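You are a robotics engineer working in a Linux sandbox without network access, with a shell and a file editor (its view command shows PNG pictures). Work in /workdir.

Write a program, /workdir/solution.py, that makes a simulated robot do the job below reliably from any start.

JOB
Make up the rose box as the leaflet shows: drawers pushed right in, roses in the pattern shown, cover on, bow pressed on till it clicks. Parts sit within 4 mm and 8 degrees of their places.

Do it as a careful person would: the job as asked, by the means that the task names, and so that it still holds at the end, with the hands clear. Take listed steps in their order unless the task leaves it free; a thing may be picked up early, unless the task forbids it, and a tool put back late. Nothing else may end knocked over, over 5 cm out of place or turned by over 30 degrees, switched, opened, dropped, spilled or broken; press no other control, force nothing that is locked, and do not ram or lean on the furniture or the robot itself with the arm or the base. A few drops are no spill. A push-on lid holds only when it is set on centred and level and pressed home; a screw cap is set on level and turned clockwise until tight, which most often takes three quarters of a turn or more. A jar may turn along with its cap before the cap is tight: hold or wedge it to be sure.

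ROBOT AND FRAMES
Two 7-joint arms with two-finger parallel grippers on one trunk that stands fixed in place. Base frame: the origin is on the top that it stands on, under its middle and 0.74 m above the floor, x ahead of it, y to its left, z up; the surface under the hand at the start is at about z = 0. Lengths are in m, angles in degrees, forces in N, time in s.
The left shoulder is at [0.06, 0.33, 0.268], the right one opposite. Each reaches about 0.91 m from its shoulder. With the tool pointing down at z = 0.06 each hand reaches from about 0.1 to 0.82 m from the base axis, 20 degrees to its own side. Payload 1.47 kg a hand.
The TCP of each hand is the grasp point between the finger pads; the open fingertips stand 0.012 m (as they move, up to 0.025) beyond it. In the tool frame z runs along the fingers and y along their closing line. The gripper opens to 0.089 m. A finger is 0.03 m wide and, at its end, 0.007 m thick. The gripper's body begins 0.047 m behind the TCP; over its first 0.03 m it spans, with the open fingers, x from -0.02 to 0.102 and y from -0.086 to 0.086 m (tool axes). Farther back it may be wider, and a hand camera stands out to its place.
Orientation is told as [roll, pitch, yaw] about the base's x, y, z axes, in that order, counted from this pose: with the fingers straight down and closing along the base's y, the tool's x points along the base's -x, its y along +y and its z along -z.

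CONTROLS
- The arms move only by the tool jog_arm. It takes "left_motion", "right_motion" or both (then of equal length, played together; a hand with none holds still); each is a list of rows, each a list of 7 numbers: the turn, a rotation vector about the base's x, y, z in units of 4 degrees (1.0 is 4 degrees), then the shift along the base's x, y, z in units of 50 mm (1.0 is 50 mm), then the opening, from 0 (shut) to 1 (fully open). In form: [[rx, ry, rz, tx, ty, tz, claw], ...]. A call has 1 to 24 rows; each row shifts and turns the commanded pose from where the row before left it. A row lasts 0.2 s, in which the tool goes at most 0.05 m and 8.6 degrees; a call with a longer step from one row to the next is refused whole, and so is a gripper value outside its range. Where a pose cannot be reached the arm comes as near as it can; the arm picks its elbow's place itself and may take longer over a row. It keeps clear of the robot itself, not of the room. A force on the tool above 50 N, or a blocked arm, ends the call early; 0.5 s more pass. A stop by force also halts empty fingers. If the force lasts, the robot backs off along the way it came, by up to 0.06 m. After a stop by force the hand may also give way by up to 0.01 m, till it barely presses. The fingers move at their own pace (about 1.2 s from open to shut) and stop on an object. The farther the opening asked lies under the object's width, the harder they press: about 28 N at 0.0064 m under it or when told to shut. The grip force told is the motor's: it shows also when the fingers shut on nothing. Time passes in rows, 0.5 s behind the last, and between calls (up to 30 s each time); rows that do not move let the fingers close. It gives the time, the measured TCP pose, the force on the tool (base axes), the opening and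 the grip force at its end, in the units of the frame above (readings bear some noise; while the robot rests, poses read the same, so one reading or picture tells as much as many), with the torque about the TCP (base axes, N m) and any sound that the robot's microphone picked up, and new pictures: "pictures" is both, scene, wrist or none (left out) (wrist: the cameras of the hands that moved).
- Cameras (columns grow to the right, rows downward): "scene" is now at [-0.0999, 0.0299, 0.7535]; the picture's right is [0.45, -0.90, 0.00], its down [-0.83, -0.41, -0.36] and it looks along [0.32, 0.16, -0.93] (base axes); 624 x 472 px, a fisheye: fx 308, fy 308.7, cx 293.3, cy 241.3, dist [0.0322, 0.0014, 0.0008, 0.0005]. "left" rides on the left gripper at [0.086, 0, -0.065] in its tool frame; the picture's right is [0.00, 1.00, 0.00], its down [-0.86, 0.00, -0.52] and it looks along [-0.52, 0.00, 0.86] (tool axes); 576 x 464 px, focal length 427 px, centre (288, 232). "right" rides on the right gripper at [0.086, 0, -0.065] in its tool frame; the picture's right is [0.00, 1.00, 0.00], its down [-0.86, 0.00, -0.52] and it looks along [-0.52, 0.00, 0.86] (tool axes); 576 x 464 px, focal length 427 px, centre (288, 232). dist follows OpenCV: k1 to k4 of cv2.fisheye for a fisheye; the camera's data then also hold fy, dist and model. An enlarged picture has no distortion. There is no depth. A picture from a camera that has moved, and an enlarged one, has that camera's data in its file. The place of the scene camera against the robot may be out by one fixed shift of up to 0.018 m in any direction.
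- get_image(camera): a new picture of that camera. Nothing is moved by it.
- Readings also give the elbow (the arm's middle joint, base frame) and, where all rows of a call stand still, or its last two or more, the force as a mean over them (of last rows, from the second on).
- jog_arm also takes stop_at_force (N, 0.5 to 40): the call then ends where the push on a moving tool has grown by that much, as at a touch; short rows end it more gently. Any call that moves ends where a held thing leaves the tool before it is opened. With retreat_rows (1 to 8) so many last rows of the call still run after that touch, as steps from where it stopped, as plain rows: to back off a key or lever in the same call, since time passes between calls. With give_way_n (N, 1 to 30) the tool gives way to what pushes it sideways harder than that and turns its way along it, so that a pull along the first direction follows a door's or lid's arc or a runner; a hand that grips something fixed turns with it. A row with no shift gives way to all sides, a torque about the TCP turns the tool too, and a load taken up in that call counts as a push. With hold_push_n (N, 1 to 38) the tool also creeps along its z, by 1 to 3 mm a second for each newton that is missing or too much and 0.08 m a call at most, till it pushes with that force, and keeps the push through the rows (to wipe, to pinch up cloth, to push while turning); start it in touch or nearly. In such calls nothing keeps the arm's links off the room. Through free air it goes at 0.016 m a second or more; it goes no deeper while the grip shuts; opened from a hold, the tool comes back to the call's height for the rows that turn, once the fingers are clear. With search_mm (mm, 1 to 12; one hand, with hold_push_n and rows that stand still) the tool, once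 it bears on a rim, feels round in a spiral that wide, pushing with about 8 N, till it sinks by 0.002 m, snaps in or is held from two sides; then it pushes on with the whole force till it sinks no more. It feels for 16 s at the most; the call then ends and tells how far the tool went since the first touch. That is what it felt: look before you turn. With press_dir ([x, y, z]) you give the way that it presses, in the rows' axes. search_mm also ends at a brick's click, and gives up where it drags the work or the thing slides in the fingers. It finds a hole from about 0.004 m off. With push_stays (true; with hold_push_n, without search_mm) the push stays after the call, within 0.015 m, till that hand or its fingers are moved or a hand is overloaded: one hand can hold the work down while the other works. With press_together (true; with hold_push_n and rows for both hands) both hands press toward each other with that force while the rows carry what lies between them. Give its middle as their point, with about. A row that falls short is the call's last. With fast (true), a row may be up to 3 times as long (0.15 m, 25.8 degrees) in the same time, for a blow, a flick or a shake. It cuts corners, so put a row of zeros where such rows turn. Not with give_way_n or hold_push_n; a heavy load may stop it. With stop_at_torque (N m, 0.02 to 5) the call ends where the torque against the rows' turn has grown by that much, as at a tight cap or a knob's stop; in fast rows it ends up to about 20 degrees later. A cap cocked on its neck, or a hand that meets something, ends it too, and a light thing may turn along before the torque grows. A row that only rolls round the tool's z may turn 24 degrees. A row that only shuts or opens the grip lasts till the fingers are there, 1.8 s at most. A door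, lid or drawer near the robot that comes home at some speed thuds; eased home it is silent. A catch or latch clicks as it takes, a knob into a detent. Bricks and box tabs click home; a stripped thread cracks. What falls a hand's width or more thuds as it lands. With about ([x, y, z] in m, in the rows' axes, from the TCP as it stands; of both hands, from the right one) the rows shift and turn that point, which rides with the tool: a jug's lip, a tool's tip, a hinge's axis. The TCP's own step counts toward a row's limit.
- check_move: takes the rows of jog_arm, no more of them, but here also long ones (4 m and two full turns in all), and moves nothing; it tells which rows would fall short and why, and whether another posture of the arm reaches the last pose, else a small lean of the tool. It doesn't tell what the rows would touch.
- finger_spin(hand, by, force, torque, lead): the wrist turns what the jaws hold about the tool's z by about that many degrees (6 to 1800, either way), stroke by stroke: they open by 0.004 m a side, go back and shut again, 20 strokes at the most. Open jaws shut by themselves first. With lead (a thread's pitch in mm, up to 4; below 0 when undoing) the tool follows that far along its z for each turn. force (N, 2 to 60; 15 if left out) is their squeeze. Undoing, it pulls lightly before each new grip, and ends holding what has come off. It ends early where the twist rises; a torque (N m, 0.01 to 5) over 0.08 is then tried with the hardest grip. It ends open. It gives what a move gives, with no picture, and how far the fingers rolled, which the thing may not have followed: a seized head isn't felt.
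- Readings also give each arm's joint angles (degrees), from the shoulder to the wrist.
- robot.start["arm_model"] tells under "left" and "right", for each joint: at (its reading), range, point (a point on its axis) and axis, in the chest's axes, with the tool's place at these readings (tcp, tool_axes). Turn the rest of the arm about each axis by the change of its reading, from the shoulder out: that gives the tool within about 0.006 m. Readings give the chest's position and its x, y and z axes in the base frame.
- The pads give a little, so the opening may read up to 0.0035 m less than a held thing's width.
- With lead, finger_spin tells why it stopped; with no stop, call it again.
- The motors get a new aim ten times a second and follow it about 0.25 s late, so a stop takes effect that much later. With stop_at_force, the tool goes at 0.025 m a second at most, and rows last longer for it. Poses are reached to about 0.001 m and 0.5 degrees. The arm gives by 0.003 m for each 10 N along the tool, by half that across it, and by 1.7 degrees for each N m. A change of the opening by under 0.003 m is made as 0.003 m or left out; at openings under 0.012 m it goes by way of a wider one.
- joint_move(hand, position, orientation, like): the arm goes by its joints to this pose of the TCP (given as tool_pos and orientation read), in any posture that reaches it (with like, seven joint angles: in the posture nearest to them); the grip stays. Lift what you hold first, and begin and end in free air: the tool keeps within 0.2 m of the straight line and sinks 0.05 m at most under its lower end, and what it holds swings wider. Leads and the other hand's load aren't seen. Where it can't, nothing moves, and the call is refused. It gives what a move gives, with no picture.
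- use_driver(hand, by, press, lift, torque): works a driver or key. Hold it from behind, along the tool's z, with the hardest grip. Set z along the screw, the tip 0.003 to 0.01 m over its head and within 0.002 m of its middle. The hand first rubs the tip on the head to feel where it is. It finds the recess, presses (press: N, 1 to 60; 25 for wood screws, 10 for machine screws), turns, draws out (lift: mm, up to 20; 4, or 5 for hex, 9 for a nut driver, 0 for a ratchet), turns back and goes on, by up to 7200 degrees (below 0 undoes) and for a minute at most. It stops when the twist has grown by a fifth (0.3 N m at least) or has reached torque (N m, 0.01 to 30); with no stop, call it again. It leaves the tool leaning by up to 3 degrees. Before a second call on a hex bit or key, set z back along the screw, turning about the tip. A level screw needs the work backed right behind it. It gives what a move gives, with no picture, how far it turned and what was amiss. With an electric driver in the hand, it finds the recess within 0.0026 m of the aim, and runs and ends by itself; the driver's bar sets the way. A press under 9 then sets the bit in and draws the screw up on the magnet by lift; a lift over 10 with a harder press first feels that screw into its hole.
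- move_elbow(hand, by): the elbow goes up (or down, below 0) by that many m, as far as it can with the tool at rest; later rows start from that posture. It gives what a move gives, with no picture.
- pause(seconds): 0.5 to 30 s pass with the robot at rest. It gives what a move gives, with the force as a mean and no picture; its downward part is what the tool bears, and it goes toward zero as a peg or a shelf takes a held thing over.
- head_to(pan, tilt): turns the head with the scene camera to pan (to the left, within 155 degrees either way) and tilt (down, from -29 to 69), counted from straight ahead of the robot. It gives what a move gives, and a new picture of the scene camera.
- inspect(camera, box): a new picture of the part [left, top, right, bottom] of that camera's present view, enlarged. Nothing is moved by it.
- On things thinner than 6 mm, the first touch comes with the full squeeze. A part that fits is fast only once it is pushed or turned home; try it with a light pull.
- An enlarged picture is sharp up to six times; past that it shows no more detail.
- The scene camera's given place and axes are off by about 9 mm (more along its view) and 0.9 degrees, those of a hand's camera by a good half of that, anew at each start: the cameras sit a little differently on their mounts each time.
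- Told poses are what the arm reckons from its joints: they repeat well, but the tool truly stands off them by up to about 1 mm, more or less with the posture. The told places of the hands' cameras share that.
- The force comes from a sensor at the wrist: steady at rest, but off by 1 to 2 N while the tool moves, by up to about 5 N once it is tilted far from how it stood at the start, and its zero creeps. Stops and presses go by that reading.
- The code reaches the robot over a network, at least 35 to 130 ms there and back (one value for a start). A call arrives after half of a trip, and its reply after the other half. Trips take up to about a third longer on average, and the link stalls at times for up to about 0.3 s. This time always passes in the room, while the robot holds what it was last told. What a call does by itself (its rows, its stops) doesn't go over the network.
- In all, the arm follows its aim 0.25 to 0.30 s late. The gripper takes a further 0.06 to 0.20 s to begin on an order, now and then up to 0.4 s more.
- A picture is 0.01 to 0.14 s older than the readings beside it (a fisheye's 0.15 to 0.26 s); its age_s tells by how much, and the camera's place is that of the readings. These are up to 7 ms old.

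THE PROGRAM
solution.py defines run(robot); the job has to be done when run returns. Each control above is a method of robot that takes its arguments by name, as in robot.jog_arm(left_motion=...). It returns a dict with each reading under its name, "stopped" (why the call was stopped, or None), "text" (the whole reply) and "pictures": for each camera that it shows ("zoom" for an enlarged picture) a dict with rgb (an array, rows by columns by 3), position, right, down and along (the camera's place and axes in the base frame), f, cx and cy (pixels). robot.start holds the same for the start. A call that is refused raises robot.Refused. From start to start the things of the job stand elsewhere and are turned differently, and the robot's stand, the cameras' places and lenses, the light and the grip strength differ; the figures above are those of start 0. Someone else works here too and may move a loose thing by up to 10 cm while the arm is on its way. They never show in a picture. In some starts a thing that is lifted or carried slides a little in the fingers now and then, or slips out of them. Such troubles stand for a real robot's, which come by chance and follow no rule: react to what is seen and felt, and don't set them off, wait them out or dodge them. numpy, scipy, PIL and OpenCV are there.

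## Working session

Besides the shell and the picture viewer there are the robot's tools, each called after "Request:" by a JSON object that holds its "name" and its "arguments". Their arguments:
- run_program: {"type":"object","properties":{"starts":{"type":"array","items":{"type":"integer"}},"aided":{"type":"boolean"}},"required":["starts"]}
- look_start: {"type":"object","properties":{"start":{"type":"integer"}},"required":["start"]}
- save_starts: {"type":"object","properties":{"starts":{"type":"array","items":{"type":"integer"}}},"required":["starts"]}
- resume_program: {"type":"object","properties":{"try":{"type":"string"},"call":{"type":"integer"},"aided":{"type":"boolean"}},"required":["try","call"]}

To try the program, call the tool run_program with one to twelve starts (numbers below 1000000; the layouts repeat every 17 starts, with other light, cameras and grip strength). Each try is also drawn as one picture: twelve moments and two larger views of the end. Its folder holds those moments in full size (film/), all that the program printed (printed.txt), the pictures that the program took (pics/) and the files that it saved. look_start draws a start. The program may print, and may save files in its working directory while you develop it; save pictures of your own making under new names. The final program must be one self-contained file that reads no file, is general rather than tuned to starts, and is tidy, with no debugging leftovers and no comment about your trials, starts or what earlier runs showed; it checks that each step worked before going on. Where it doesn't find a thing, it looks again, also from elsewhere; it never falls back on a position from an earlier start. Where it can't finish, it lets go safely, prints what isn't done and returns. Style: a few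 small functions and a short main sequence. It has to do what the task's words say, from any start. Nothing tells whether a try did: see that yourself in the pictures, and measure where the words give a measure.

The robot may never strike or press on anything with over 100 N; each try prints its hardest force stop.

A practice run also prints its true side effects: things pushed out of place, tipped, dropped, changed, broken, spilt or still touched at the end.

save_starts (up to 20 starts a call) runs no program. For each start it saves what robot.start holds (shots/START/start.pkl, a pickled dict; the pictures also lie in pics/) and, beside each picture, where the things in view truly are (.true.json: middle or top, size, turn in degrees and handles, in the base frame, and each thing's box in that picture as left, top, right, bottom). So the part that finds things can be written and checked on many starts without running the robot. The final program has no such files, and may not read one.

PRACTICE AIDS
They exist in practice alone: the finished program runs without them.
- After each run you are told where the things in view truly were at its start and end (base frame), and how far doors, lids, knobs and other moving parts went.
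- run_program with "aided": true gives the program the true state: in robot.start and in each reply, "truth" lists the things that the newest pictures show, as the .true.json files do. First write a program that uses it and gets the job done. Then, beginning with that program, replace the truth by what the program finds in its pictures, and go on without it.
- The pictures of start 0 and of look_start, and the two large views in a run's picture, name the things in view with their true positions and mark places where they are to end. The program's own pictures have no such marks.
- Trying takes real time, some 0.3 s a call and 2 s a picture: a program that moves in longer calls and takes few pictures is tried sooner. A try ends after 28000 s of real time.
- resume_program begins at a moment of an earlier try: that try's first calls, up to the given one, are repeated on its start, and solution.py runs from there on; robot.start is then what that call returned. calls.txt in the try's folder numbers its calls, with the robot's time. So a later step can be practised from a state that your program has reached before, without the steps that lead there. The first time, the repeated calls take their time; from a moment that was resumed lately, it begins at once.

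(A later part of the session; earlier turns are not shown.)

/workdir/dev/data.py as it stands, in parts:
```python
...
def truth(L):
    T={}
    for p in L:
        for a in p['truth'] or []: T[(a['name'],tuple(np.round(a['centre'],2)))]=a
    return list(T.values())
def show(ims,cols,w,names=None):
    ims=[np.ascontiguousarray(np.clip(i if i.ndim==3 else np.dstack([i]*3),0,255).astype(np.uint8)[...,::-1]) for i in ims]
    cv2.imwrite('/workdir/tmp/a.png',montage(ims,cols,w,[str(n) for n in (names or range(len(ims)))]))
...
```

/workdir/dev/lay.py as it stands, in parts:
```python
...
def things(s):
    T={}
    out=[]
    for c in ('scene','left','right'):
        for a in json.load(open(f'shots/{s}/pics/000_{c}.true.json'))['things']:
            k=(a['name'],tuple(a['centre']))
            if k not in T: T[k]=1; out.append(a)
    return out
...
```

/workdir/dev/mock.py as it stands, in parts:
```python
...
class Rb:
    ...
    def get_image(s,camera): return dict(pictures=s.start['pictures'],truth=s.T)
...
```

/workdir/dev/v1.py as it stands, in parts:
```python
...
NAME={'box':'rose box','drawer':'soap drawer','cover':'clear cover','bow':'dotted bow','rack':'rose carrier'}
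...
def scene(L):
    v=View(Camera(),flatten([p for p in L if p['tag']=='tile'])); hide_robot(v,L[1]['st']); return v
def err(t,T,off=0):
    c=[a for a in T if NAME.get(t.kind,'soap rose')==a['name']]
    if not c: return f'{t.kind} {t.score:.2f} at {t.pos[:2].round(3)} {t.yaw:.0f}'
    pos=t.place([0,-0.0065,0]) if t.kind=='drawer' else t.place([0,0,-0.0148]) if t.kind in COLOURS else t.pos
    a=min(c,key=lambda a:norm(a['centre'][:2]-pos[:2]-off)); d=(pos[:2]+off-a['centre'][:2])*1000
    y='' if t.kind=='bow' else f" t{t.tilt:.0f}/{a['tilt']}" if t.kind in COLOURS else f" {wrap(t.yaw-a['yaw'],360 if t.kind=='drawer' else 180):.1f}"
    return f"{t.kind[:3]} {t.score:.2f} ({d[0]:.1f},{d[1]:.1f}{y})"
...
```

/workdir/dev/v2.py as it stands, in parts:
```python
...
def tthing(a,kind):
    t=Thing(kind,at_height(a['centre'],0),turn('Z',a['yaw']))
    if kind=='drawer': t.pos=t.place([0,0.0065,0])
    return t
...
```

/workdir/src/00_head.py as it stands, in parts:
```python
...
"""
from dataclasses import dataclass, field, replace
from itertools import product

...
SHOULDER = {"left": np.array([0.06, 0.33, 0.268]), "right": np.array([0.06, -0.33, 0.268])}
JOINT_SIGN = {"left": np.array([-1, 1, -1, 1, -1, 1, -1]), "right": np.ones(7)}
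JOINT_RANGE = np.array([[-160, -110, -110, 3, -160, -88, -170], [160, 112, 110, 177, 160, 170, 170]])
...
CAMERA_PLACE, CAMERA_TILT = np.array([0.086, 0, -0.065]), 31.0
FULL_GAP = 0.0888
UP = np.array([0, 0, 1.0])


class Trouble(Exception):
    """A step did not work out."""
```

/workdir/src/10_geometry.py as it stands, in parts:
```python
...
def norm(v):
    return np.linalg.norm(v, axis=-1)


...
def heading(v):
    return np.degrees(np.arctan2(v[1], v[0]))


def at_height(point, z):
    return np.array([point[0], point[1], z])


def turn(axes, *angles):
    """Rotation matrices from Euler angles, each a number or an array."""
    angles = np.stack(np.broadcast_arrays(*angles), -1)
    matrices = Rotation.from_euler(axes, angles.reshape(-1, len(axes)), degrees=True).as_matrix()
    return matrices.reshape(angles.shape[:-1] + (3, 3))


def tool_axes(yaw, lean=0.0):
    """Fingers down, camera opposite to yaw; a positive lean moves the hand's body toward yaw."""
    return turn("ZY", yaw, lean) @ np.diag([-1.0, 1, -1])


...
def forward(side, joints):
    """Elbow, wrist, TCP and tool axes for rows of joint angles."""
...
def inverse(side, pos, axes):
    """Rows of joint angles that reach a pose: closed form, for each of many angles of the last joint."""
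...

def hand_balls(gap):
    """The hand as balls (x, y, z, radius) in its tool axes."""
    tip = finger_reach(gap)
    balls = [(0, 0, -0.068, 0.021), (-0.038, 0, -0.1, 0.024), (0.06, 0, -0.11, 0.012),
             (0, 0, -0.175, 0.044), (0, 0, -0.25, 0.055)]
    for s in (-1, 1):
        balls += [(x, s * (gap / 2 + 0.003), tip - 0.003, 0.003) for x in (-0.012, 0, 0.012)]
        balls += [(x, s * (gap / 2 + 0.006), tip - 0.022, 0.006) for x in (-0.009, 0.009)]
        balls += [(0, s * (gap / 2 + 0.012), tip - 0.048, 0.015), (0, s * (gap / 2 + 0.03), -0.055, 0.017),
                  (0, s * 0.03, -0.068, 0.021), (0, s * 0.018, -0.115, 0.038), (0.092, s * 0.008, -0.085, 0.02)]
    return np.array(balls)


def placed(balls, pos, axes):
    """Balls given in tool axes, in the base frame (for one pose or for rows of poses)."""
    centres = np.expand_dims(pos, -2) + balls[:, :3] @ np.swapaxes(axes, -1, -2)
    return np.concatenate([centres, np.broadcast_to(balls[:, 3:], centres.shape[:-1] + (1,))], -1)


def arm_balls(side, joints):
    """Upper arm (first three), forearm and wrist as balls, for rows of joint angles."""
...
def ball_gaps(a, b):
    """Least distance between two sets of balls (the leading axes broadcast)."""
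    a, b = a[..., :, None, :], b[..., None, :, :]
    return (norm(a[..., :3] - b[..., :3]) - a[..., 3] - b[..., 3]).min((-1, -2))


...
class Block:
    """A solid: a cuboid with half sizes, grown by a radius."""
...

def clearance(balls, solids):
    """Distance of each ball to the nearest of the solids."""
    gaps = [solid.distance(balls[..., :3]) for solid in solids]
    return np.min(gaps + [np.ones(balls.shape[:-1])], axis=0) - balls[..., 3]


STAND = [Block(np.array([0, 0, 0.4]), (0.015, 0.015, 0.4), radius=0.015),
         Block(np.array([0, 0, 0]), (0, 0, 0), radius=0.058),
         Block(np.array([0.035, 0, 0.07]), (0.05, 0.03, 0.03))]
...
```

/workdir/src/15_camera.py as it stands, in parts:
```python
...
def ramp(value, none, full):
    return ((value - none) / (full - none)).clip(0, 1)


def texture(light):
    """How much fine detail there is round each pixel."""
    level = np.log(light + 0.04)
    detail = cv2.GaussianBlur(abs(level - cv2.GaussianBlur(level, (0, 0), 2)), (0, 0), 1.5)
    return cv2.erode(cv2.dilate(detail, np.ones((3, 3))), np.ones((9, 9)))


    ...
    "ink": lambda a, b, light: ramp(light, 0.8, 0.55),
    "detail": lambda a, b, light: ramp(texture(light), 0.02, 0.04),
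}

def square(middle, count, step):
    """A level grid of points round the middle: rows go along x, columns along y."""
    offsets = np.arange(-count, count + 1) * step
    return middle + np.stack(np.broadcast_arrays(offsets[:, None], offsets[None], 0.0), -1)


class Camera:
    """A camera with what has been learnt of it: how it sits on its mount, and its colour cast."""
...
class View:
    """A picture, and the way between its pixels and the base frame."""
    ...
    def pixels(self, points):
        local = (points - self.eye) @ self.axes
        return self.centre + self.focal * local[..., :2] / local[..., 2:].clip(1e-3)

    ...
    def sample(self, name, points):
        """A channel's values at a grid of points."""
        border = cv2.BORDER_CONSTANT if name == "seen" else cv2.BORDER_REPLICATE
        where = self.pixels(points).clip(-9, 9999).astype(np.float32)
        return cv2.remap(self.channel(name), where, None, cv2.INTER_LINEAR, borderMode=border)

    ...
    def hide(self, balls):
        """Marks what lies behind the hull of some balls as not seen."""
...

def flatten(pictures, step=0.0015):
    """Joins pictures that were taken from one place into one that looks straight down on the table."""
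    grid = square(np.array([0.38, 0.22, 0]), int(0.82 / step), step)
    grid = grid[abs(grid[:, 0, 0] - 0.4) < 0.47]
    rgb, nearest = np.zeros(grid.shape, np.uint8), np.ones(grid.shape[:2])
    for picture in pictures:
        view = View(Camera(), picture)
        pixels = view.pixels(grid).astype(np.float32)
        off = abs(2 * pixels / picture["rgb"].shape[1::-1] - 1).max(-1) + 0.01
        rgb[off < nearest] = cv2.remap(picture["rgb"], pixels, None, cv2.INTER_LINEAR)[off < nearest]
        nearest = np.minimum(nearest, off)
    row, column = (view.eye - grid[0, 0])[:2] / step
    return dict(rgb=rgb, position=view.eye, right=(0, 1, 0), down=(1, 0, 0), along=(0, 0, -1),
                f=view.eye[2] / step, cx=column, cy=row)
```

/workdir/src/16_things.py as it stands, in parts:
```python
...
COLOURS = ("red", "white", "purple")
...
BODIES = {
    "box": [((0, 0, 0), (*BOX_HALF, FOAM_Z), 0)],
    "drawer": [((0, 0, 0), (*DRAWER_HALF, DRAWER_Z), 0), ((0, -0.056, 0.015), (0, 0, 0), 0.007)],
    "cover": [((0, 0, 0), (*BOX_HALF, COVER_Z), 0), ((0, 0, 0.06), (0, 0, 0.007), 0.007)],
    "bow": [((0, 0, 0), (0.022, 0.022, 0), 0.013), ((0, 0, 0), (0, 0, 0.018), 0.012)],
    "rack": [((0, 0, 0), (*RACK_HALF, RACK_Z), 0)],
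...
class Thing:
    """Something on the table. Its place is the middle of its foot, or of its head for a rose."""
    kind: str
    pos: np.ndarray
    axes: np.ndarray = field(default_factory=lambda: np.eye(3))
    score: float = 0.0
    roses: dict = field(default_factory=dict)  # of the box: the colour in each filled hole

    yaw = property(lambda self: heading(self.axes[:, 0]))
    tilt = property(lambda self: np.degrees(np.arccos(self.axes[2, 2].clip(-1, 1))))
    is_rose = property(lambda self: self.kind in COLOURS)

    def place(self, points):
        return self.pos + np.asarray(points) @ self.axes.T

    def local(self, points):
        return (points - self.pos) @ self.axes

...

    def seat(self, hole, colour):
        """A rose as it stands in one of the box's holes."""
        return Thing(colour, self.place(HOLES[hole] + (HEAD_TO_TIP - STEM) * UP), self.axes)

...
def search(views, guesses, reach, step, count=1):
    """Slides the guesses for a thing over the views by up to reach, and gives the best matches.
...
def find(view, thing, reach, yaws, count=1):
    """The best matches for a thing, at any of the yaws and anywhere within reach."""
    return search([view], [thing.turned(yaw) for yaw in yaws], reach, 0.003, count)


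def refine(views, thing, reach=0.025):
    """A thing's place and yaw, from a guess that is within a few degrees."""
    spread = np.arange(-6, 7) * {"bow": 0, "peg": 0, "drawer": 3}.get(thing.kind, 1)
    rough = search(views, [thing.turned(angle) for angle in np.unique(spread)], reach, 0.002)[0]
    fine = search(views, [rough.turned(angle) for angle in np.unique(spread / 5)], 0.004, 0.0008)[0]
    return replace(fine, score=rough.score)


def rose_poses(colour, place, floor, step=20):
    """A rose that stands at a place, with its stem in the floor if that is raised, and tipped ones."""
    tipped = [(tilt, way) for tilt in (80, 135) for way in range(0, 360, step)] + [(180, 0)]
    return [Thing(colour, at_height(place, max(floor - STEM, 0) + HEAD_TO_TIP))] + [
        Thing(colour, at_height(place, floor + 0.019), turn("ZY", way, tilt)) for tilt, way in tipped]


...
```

```bash
cd /workdir && cat > src/17_table.py <<'EOF'


# ---------------------------------------------------------------- the table

class Table:
    """What is known of the table: the job's things, the walls, and where anything else stands."""
    CELL = 0.005

    def __init__(self):
        self.things, self.walls = [], []
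        self.reserved = []  # room that has to stay free, as things
        self.grid = square(np.array([0.38, 0.22, 0]), 164, self.CELL)
        self.forget_clutter()

    box = property(lambda self: next(iter(self.all("box")), None))

    def all(self, *kinds):
        return [thing for thing in self.things if thing.kind in kinds]

    def update(self, old, new):
        self.things[self.things.index(old)] = new
        return new

    def solids(self, ignore=()):
        return STAND + self.walls + [solid for thing in self.things if thing not in ignore for solid in thing.solids()]

    def floor(self, point):
        """The height of what a thing at this place would lie on."""
        tops = [0.0]
        for thing in self.all("box", "rack", "cover"):
            half = BODIES[thing.kind][0][1]
            if (abs(thing.local(point)[:2]) < np.add(half[:2], 0.005)).all():
                tops.append(thing.pos[2] + half[2])
        return max(tops)

    def find_walls(self, view):
        """A wall stands where the table's colour gives way to the wall's, behind or to a side."""
        self.walls = []
        wall = view.sample("wall", self.grid)
        xs, ys = self.grid[:, 0, 0], self.grid[0, :, 1]
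        sides = np.mean(wall[(xs > 0.42) & (xs < 0.68)], axis=0)
        for profile, places, way in ((wall.mean(1), xs, (1, 0, 0)), (sides, ys, (0, 1, 0)), (sides[::-1], -ys[::-1], (0, -1, 0))):
            rise = ndimage.correlate1d(profile, np.repeat([-1, 1], 8) / 8) * (places > 0.4)
            if rise.max() > 0.25:
                self.walls.append(Block((places[rise.argmax()] + 1.99) * np.array(way), (2, 2, 2)))

    def forget_clutter(self):
        self.known, self.clutter = np.zeros((2, *self.grid.shape[:2]), bool)
        self.to_clutter = self.to_unknown = np.ones(self.known.shape)

    def map_clutter(self, view):
        """Notes what the view shows on the table besides the job's things, where that is not yet known."""
        view = view.without(self.things, 0.014)
        fresh = (view.sample("seen", self.grid) > 0.99) & ~self.known
        marks = (view.sample("other", self.grid) > 0.5) & (clearance(np.insert(self.grid, 3, 0.02, -1), self.walls) > 0)
        self.known |= fresh
        self.clutter |= ndimage.binary_opening(ndimage.binary_closing(marks & fresh, np.ones((3, 3))), np.ones((3, 3)))
        for thing in self.things:
            self.known |= clearance(np.insert(self.grid + thing.pos[2] * UP, 3, 0.018, -1), thing.solids()) < 0
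        self.to_clutter = ndimage.distance_transform_edt(~self.clutter) * self.CELL
        self.to_unknown = ndimage.distance_transform_edt(self.known & (self.grid[..., 0] > -0.03)) * self.CELL

    def room(self, balls, distances):
        cells = np.moveaxis((balls[..., :2] - self.grid[0, 0, :2]) / self.CELL, -1, 0)
        return ndimage.map_coordinates(distances, cells, order=1, mode="nearest") - balls[..., 3]

    def clutter_cost(self, balls):
        """A cost for coming low over other things, whose height is not known."""
        depth = (0.005 - self.room(balls, self.to_clutter)).clip(0)
        return min(6.0, 60 * (depth * ramp(balls[:, 2] - balls[:, 3], 0.15, 0.06)).sum())

    def free_room(self, balls, ignore=()):
        """How much bare table there is round each of some rows of balls."""
        solids = self.solids(ignore) + [solid for thing in self.reserved for solid in thing.solids()]
        return np.min([clearance(balls, solids), self.room(balls, self.to_clutter),
                       self.room(balls, self.to_unknown) + 0.01], axis=(0, -1))
EOF
cat > src/20_arm.py <<'EOF'


# ---------------------------------------------------------------- arms

@dataclass(eq=False)
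class Move:
    """A way to do a step: the arm travels to the first pose and jogs through the others."""
    arm: "Arm"
    poses: list
    cost: float = 0.0
    gap: float = FULL_GAP
    held: Thing = None  # what the hand holds, in its tool axes
    postures: np.ndarray = None


def hand_with(gap, held):
    return np.r_[hand_balls(gap), held.balls()] if held else hand_balls(gap)


def best_move(options, ignore=(), worst=WORST_COST):
    """The cheapest of the moves in closeness to things and in posture, or None if all are too bad."""
    options = [move for move in options if move.cost < worst
               and all(norm(pos - SHOULDER[move.arm.side]) < 0.9 for pos, _ in move.poses)]
    if not options:
        return None
    table = options[0].arm.table
    solids = table.solids(ignore)
    for move in options:
        hand = hand_with(move.gap, move.held)
        balls = np.concatenate([placed(hand, *pose) for pose in move.poses])
        gaps = np.minimum(clearance(balls, solids), balls[:, 2] - balls[:, 3] + 0.005)
        move.cost += 25 * (0.008 - gaps).clip(0).sum() + 300 * (-gaps).clip(0).sum() + table.clutter_cost(balls)
        move.cost += 0.1 * (1 - move.arm.axes[:, 0] @ move.poses[0][1][:, 0]) + 0.3 * move.arm.resting
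    best = None
    for move in sorted(options, key=lambda m: m.cost):
        if move.cost + 0.6 * bool(best) >= worst:
            break
        move.cost += move.arm.choose_postures(move, solids)
        if move.cost < worst:
            best, worst = move, move.cost
    return best


class Arm:
    """One arm with its hand and its camera."""

    def __init__(self, side, robot, readings, table):
        self.side, self.robot, self.readings, self.table = side, robot, readings, table
        self.other = None
        self.asked_gap, self.held = FULL_GAP, None
        self.home, self.resting = None, False
        self.camera = Camera()

    pos = property(lambda self: np.array(self.readings[self.side + "_tool_pos"]))
    axes = property(lambda self: turn("xyz", *self.readings[self.side + "_orientation"]) @ tool_axes(0))
    joints = property(lambda self: np.array(self.readings[self.side + "_joint angles"]))
    gap = property(lambda self: self.readings[self.side + "_finger_gap"])
    load = property(lambda self: self.held.carried(self.pos, self.axes))

    def call(self, control, **arguments):
        """Uses a control; tells why it was stopped, if it was."""
        self.readings.update(getattr(self.robot, control)(**arguments))
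        self.resting = False
        for arm in (self, self.other):
            if arm.held and arm.gap < arm.asked_gap + 0.0018:
                kind, arm.held = arm.held.kind, None
                raise Trouble(f"the {arm.side} hand has lost hold of the {kind}")
        return self.readings["stopped"]

    def jog(self, pos=None, axes=None, step=0.03, rows=1, **options):
        """Goes straight to a pose; tells why it was stopped, if it was."""
        shift = np.zeros(3) if pos is None else pos - self.pos
        spin = np.zeros(3) if axes is None else Rotation.from_matrix(axes @ self.axes.T).as_rotvec(degrees=True)
        count = int(np.ceil(max(rows, norm(shift) / step, norm(spin) / 6)))
        row = [float(v) for v in (*spin / count / 4, *shift / count / 0.05, self.asked_gap / FULL_GAP)]
        for done in range(0, count, 24):
            stopped = self.call("jog_arm", **{self.side + "_motion": [row] * min(24, count - done)}, **options)
            if stopped:
                return stopped
        return None

    def go(self, pos, axes=None, step=0.03):
        """Goes straight to a pose through free air."""
        if self.jog(pos, axes, step) or norm(self.pos - pos) > 0.005:
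            raise Trouble(f"the {self.side} arm was held up")

    def feel(self, pos, axes=None, force=3.0, step=0.005):
        """Goes slowly toward a pose; tells whether it touched something on the way."""
        return bool(self.jog(pos, axes, step, stop_at_force=force))

    def set_gap(self, gap):
        """Asks the fingers for a gap and gives the one that they reach."""
        if abs(gap - self.asked_gap) > 1e-4:
            self.asked_gap = gap
            self.jog()
        return self.gap

    def release(self, gap):
        thing, self.held = self.load, None
        self.set_gap(gap)
        return thing

    def hide_in(self, view):
        """Marks the arm and what it holds as not seen."""
        own = view.camera is self.camera
        model = hand_balls(self.gap)
        hand = placed(model, self.pos, self.axes)
        chain = np.r_[[[*SHOULDER[self.side][:2], 0, 0.06]], arm_balls(self.side, self.joints)[0], hand[[4, 3, 0]]]
        for link in range(3 if own else len(chain) - 1):
            view.hide(chain[link:link + 2])
        for side in (-1, 1):
            view.hide(hand[(side * model[:, 1] > 0) & (model[:, 0] < 0.05) & (model[:, 2] > -0.06)])
        if self.held and not (own and (self.held.is_rose or self.held.kind == "cover")):
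            view.hide(self.load.balls() + [0, 0, 0, 0.004])

    def view(self):
        view = View(self.camera, self.robot.get_image(camera=self.side)["pictures"][self.side])
        for arm in (self, self.other):
            arm.hide_in(view)
        return view

    def balls(self, joints):
        hand = placed(hand_with(self.gap, self.held), *forward(self.side, joints)[2:])
        return np.r_[arm_balls(self.side, joints)[0], hand[0]]

    def link_gaps(self, joints, solids, other_joints):
        """For rows of joint angles: the least room between the links and the room or the robot."""
        links = arm_balls(self.side, joints)
        hand = hand_balls(FULL_GAP)
        hand = placed(hand[hand[:, 3] > 0.02], *forward(self.side, joints)[2:])
        return np.min([clearance(links[:, 2:], solids).min(1), (links[:, 2:, 2] - links[:, 2:, 3]).min(1) - 0.03,
                       ball_gaps(np.concatenate([links, hand], 1), self.other.balls(other_joints)) - 0.02,
                       ball_gaps(hand, links[:, :3]) + 0.01,
                       ball_gaps(links[:, 5:], links[:, :2]) + 0.02], axis=0)

    def posture_cost(self, joints, solids):
        gaps = self.link_gaps(joints, solids, self.other.home.postures[0] if self.other.home else self.other.joints)
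        limit = np.minimum(joints - JOINT_RANGE[0], JOINT_RANGE[1] - joints).min(1)
        elbow = forward(self.side, joints)[0]
        return (np.where(gaps < 0, np.inf, 25 * (0.04 - gaps).clip(0)) + 0.03 * (15 - limit).clip(0)
                + 4 * (0.57 - elbow[:, 2]) + 0.004 * abs(joints[:, [2, 4]]).sum(1) + 0.04 * (55 - joints[:, 3]).clip(0))

    def choose_postures(self, move, solids):
        """Ranks the postures to begin a move in, and gives the cost of the best."""
        choices = []
        for pose in move.poses[::-1]:
            choices.append(inverse(self.side, *pose))
            if not len(choices[-1]):
                return np.inf
        later = None
        for joints in choices:
            cost = self.posture_cost(joints, solids)
            if later:
                change = abs(joints[:, None] - later[0][None]).max(2)
                cost = np.maximum(cost, (later[1] + 0.03 * (change - 35).clip(0)).min(1))
            later = joints, cost
        cost = cost + 0.001 * abs(joints - self.joints).sum(1)
        order = np.argsort(cost)
        move.postures = joints[order[cost[order] < cost.min() + 1]][:40:3]
        return cost.min()

    def way_is_clear(self, start, end):
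        joints = np.linspace(start, end, 17)
        solids = self.table.solids()
        hand = placed(hand_with(self.gap, self.held), *forward(self.side, joints)[2:])
        for gaps in (clearance(hand, solids).min(1) - 0.02, hand[..., 2].min(1) - 0.13,
                     self.link_gaps(joints, solids, self.other.joints) - 0.01):
            if gaps.min() < min(0, gaps[0], gaps[-1]) - 0.004:
                return False
        return True

    def swing(self, joints, pos, axes):
        """A move by the joints; tells whether the arm got there."""
        orientation = Rotation.from_matrix(axes @ tool_axes(0)).as_euler("xyz", degrees=True)
        try:
            return not self.call("joint_move", hand=self.side, position=pos.tolist(),
                                 orientation=orientation.tolist(), like=joints.tolist())
        except self.robot.Refused:
            return False

    def detours(self, goal):
        """Postures by way of which the goal can be reached: one above it, then high ones."""
        pos, axes = (part[0] for part in forward(self.side, goal)[2:])
        above = inverse(self.side, pos + 0.1 * UP, axes)
        vias = list(above[np.argsort(abs(above - goal).max(1))[:1]])
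        turns = [heading(place - SHOULDER[self.side]) * JOINT_SIGN[self.side][0] for place in (self.pos, pos)]
        for (lean, bend), base, roll in product(((-15, 110), (5, 75)), (np.mean(turns), *turns, 0), (self.joints[6], goal[6])):
            vias.append(np.array([base, lean, 0, bend, 0, 180 - lean - bend, roll]))
        return (via for via in vias if self.way_is_clear(via, goal) and self.way_is_clear(self.joints, via))

    def travel(self, move):
        """Takes the arm through free air to the first pose of a move."""
        for _ in range(5):
            direct = (goal for goal in move.postures if self.way_is_clear(self.joints, goal))
            if any(self.swing(goal, *move.poses[0]) for goal in islice(direct, 2)):
                return
            via = next((via for goal in move.postures[::3] for via in self.detours(goal)), None)
            if via is None or not self.swing(via, *(part[0] for part in forward(self.side, via)[2:])):
                self.feel(self.pos + 0.05 * UP, force=15)
        raise Trouble(f"the {self.side} arm finds no free way")

    def choose_home(self):
        """Picks a place to rest: high, to the arm's own side and away from the box."""
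        outward = -JOINT_SIGN[self.side][0]
        options = []
        for angle, spin in product(range(-15, 91, 15), (45, 90)):
            pos = at_height(SHOULDER[self.side], 0.41) + turn("Z", outward * angle) @ [0.41, 0, 0]
            near = max(0, 0.6 - norm(pos[:2] - self.table.box.pos[:2])) if self.table.box else 0
            cost = 8 * near + abs(angle - (0 if self.side == "left" else 30)) / 60
            options.append(Move(self, [(pos, tool_axes(outward * (angle + spin)))], cost, self.gap, self.held))
        self.home, self.resting = best_move(options) or self.home, False

    def rest(self):
        if not self.resting:
            self.travel(self.home)
            self.resting = True


def begin(move, what):
    """Gets the other arm out of the way and the move's arm to its first pose; gives that arm."""
    if move is None:
        raise Trouble(f"no arm can {what}")
    move.arm.other.rest()
    move.arm.travel(move)
    return move.arm


def aimed(axes, target, distance, slant=CAMERA_TILT):
    """The tool's pose in which its camera sees the target, at that slant to the fingers."""
    return target - axes @ (CAMERA_PLACE + distance * turn("Y", -slant)[:, 2]), axes


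def look_moves(arms, target, distance, elevations=(88, 72, 59), yaws=range(0, 360, 30)):
    """Moves that point a free hand's camera at a target."""
    for arm, elevation, yaw in product(arms, elevations, yaws):
        if not arm.held:
            pose = aimed(tool_axes(yaw, elevation - 90 + CAMERA_TILT), target, distance)
            yield Move(arm, [pose], 0.03 * abs(elevation - elevations[0]))
EOF
python3 - <<'EOF'
p='src/00_head.py'; s=open(p).read()
s=s.replace("from dataclasses import dataclass, field, replace\nfrom itertools import product","from copy import copy\nfrom dataclasses import dataclass, field, replace\nfrom functools import lru_cache\nfrom itertools import islice, product")
s=s.replace("FULL_GAP = 0.0888\n","FULL_GAP = 0.0888\nWORST_COST = 12.0  # moves that cost more are not made\n")
open(p,'w').write(s)
p='src/10_geometry.py'; s=open(p).read()
s=s.replace("def hand_balls(gap):","@lru_cache\ndef hand_balls(gap):")
open(p,'w').write(s)
p='src/15_camera.py'; s=open(p).read()
s=s.replace('''    "detail": lambda a, b, light: ramp(texture(light), 0.02, 0.04),
''','''    "other": lambda a, b, light: np.maximum(ramp(texture(light), 0.01, 0.03), ramp(light, 0.45, 0.35)),
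''')
s=s.replace('''

def flatten(''','''
    def without(self, things, margin):
        """The same view with some things marked as not seen."""
        view = copy(self)
        view.channels = {**self.channels, "seen": self.channels["seen"].copy()}
        for thing in things:
            view.hide(np.concatenate([solid.corners() for solid in thing.solids()]) + [0, 0, 0, margin])
        return view


def flatten(''')
open(p,'w').write(s)
p='src/10_geometry.py'; s=open(p).read()
s=s.replace('''

def clearance(''','''
    def corners(self):
        """Balls whose hull is the solid's part above the table."""
        points = self.centre + np.array(list(product((-1, 1), repeat=3))) * self.half @ self.axes.T
        return np.c_[points[:, :2], points[:, 2].clip(0), np.full(8, self.radius)]


def clearance(''')
open(p,'w').write(s)
p='src/16_things.py'; s=open(p).read()
s=s.replace('''    def seat(self, hole''','''    def carried(self, pos, axes):
        """The thing, given in the axes of a pose, in the base frame."""
        return replace(self, pos=pos + axes @ self.pos, axes=axes @ self.axes)

    def seen_from(self, pos, axes):
        """The thing in the axes of a pose."""
        return self.carried(-pos @ axes, axes.T)

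    def seat(self, hole''')
s=s.replace('''    roses: dict = field(default_factory=dict)  # of the box: the colour in each filled hole
''','''    roses: dict = field(default_factory=dict)  # of the box: the colour in each filled hole
    drawers: set = field(default_factory=set)  # of the box: the slots that are filled
''')
open(p,'w').write(s)
EOF
cat > dev/v8.py <<'EOF'
import sys,time; sys.path.insert(0,'/workdir/dev')
from v2 import *
ims=[]
for s in sorted(RUNS):
    L=log(s); T=truth(L); t0=time.time(); v=scene(L); tb=Table(); mid=np.array([0.33,0.15,0])
    box=refine([v],find(v,Thing('box',mid),0.6,range(-90,90,3))[0]); tb.things=[box]
    tr=tthing([a for a in T if a['name']=='rose box'][0],'box'); v.camera.mount[3:6]+=(tr.pos-box.pos)@v.told_axes; tb.things=[tr]
    tb.find_walls(v); out=[str([round(float(abs(w.centre).max()-2),2) for w in tb.walls])]
    leaf=find(v,Thing('leaflet',np.array([0.55,0.15,0])),0.6,range(-20,21,4))[0]; out.append(f'leaf {leaf.score:.2f} {leaf.pos[:2].round(2)} {leaf.yaw:.0f}')
    w=v.without([tr],0.004)
    c=[max((find(w,Thing('cover',p.pos),0.012,range(-90,90,2))[0],),key=lambda t:t.score) for p in search([w],[Thing('peg',mid)],0.6,0.002,3)]
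    out+=[err(t,T) for t in c]
    out+=[err(t,T) for t in find(w,Thing('rack',mid),0.6,range(-90,90,4),2)]
    R=[r for k in COLOURS for r in search([w],rose_poses(k,mid,0,30),0.62,0.003,6)]
    Rt=[a for a in T if a['name']=='soap rose']; ok=lambda r:min(norm(r.pos[:2]-a['centre'][:2]) for a in Rt)<0.03
    out.append('\n     roses '+' '.join(f"{r.kind[0]}{r.score*100:.0f}{'' if ok(r) else '!'}" for r in R))
    print(s,f'{time.time()-t0:.1f}s',*out)
    tb.things+=[leaf]+[tthing(a,k) for k in NAME for a in T if a['name']==NAME[k] and k!='box']+[Thing('red',at_height(a['centre'],0.046 if a['tilt']<10 else 0.02)) for a in Rt]
    tb.map_clutter(v)
    if s in (0,5,6,7,10,12):
        im=cv2.remap(v.picture['rgb'],v.pixels(tb.grid).astype(np.float32),None,1)*(0.6+0.6*tb.known[...,None]); im[tb.clutter]=(255,0,0); ims.append(im[70:255][::-1,::-1])
show(ims,2,700)
EOF
python3 dev/v8.py
```

```text
0 1.1s [0.52] leaf 0.31 [ 0.58 -0.02] -4 cov 0.24 (11.8,-14.8 1.0) cov 0.08 (101.7,168.2 -89.0) cov 0.12 (193.1,4.5 89.0) rack 0.48 at [0.258 0.154] 82 rack 0.35 at [0.226 0.132] -6 
     roses r88 r84! r84! r52 r31! r35! w72 w71 w69 w66 w47! w39! p88 p87 p87 p82 p31! p31!
1 1.1s [0.49] leaf 0.39 [ 0.56 -0.03] 0 cov 0.41 (-1.2,-2.6 0.0) cov 0.12 (181.4,0.8 -90.0) cov 0.07 (95.7,234.9 -60.0) rack 0.49 at [0.362 0.165] -90 rack 0.29 at [0.362 0.212] -90 
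     roses r87 r87 r83 r68 r39! r32! w69 w69 w67 w66 w50! w40! p87 p85 p83 p83 p32! p30!
4 1.1s [0.71] leaf 0.42 [0.56 0.18] 0 cov 0.44 (-2.7,-3.4 -1.0) cov 0.09 (179.7,-217.4 -85.0) cov 0.07 (184.7,-265.7 75.0) rack 0.52 at [0.378 0.356] -90 rack 0.48 at [0.349 0.331] -2 
     roses r81! r79 r78! r34! r37! r31! w70 w64 w50! w44! w49! w49! p89 p88 p86 p74 p33! p40
5 1.1s [0.75, 0.89] leaf 0.29 [0.57 0.38] 4 cov 0.33 (2.8,-7.9 -1.0) cov 0.16 (106.3,-467.9 25.0) cov 0.15 (58.0,-190.6 -87.0) rack 0.28 at [ 0.268 -0.411] 2 rack 0.26 at [ 0.267 -0.289] -2 
     roses r78 r36! r34! r39! r33! r32! w56! w59! w47! w47! w54! w50! p81 p77 p32! p32 p32! p30!
6 1.1s [0.76, 0.5] leaf 0.38 [0.57 0.05] 0 cov 0.27 (1.2,-10.7 1.0) cov 0.01 (304.2,37.3 -43.0) cov 0.05 (118.6,213.1 -1.0) rack 0.52 at [0.35  0.166] -86 rack 0.41 at [0.322 0.135] 2 
     roses r74 r85 r80 r73 r42 r32 w73! w67 w66 w64 w60 w49! p89 p89 p88 p86 p45 p31!
7 1.1s [0.75, 0.91] leaf 0.28 [0.56 0.38] 4 cov 0.32 (-2.9,-8.4 -1.0) cov 0.17 (119.5,-470.2 41.0) cov 0.09 (83.3,-199.6 7.0) rac 0.31 (-73.6,-839.2 88.0) rac 0.29 (-492.3,-219.2 88.0) 
     roses r70! r37! r36! r34! r36! r32! w55! w51! w54! w54! w51! w42! p76 p73 p73 p44! p34! p32!
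8 1.1s [0.75, 0.9] leaf 0.31 [0.56 0.34] 4 cov 0.33 (-1.5,-5.5 -1.0) cov 0.17 (97.5,-468.7 9.0) cov 0.07 (495.0,-389.5 -13.0) rac 0.32 (1.6,-3.2 0.0) rac 0.32 (32.3,25.1 88.0) 
     roses r73 r35! r34! r33! r32! r32! w52! w49! w56! w45! w52! w51! p77 p33! p32! p31! p30! p29!
9 1.1s [0.49] leaf 0.41 [ 0.56 -0.02] 0 cov 0.43 (1.4,-5.2 0.0) cov 0.08 (100.3,218.2 -58.0) cov 0.10 (209.0,-6.1 0.0) rack 0.59 at [0.335 0.155] -90 rack 0.35 at [0.306 0.125] -2 
     roses r86 r85 r79 r70 r45 r33! w67 w71 w66 w66 w40! w40! p88 p87 p86 p83 p45 p32!
10 1.1s [0.5] leaf 0.38 [ 0.55 -0.01] 0 cov 0.38 (2.2,0.4 1.0) cov 0.12 (182.3,26.5 -89.0) cov 0.07 (5.8,-182.5 -87.0) rack 0.57 at [0.331 0.158] -90 rack 0.33 at [0.302 0.158] -90 
     roses r87 r86 r85 r79 r33! r32 w78 w73 w71 w69 w49! w49! p87 p86 p86 p67 p32! p30!
12 1.1s [0.5] leaf 0.42 [0.56 0.09] 0 cov 0.39 (-2.7,-6.0 1.0) cov 0.07 (165.2,201.3 -37.0) cov 0.02 (247.9,30.8 -83.0) rack 0.47 at [0.334 0.159] -90 rack 0.31 at [0.306 0.132] 2 
     roses r90 r89 r88 r87 r33! r30! w87 w69 w63 w59 w38! w38! p90 p89 p88 p74 p31! p31!
13 1.1s [0.49] leaf 0.39 [ 0.56 -0.02] 0 cov 0.40 (-0.6,-4.5 0.0) cov 0.06 (258.4,145.3 0.0) cov 0.10 (92.4,168.8 -90.0) rack 0.57 at [0.375 0.167] -82 rack 0.38 at [0.35  0.133] 6 
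     roses r90 r85 r84 r72 r33! r37 w76 w69 w66 w66 w39! w37! p88 p87 p86 p73 p32! p30
15 1.1s [0.75, 0.8] leaf 0.36 [0.56 0.27] 4 cov 0.32 (0.3,-6.9 0.0) cov 0.10 (98.0,-211.6 10.0) cov 0.16 (39.0,-317.9 -80.0) rack 0.26 at [ 0.267 -0.386] 2 rack 0.24 at [ 0.382 -0.451] 2 
     roses r81! r75! r38! r35! r35! r32! w54! w60 w52! w51! w41! w48! p88 p87 p84 p32! p37! p32!
16 1.1s [0.48] leaf 0.41 [0.55 0.01] 0 cov 0.41 (-5.4,-4.6 0.0) cov 0.08 (127.0,232.0 -56.0) cov 0.09 (174.3,18.8 -88.0) rack 0.49 at [0.338 0.148] -90 rack 0.31 at [0.31  0.118] -2 
     roses r80 r82 r82 r68 r33! r33! w64 w74 w69 w68 w64 w39! p86 p86 p84 p68 p44 p32!
```

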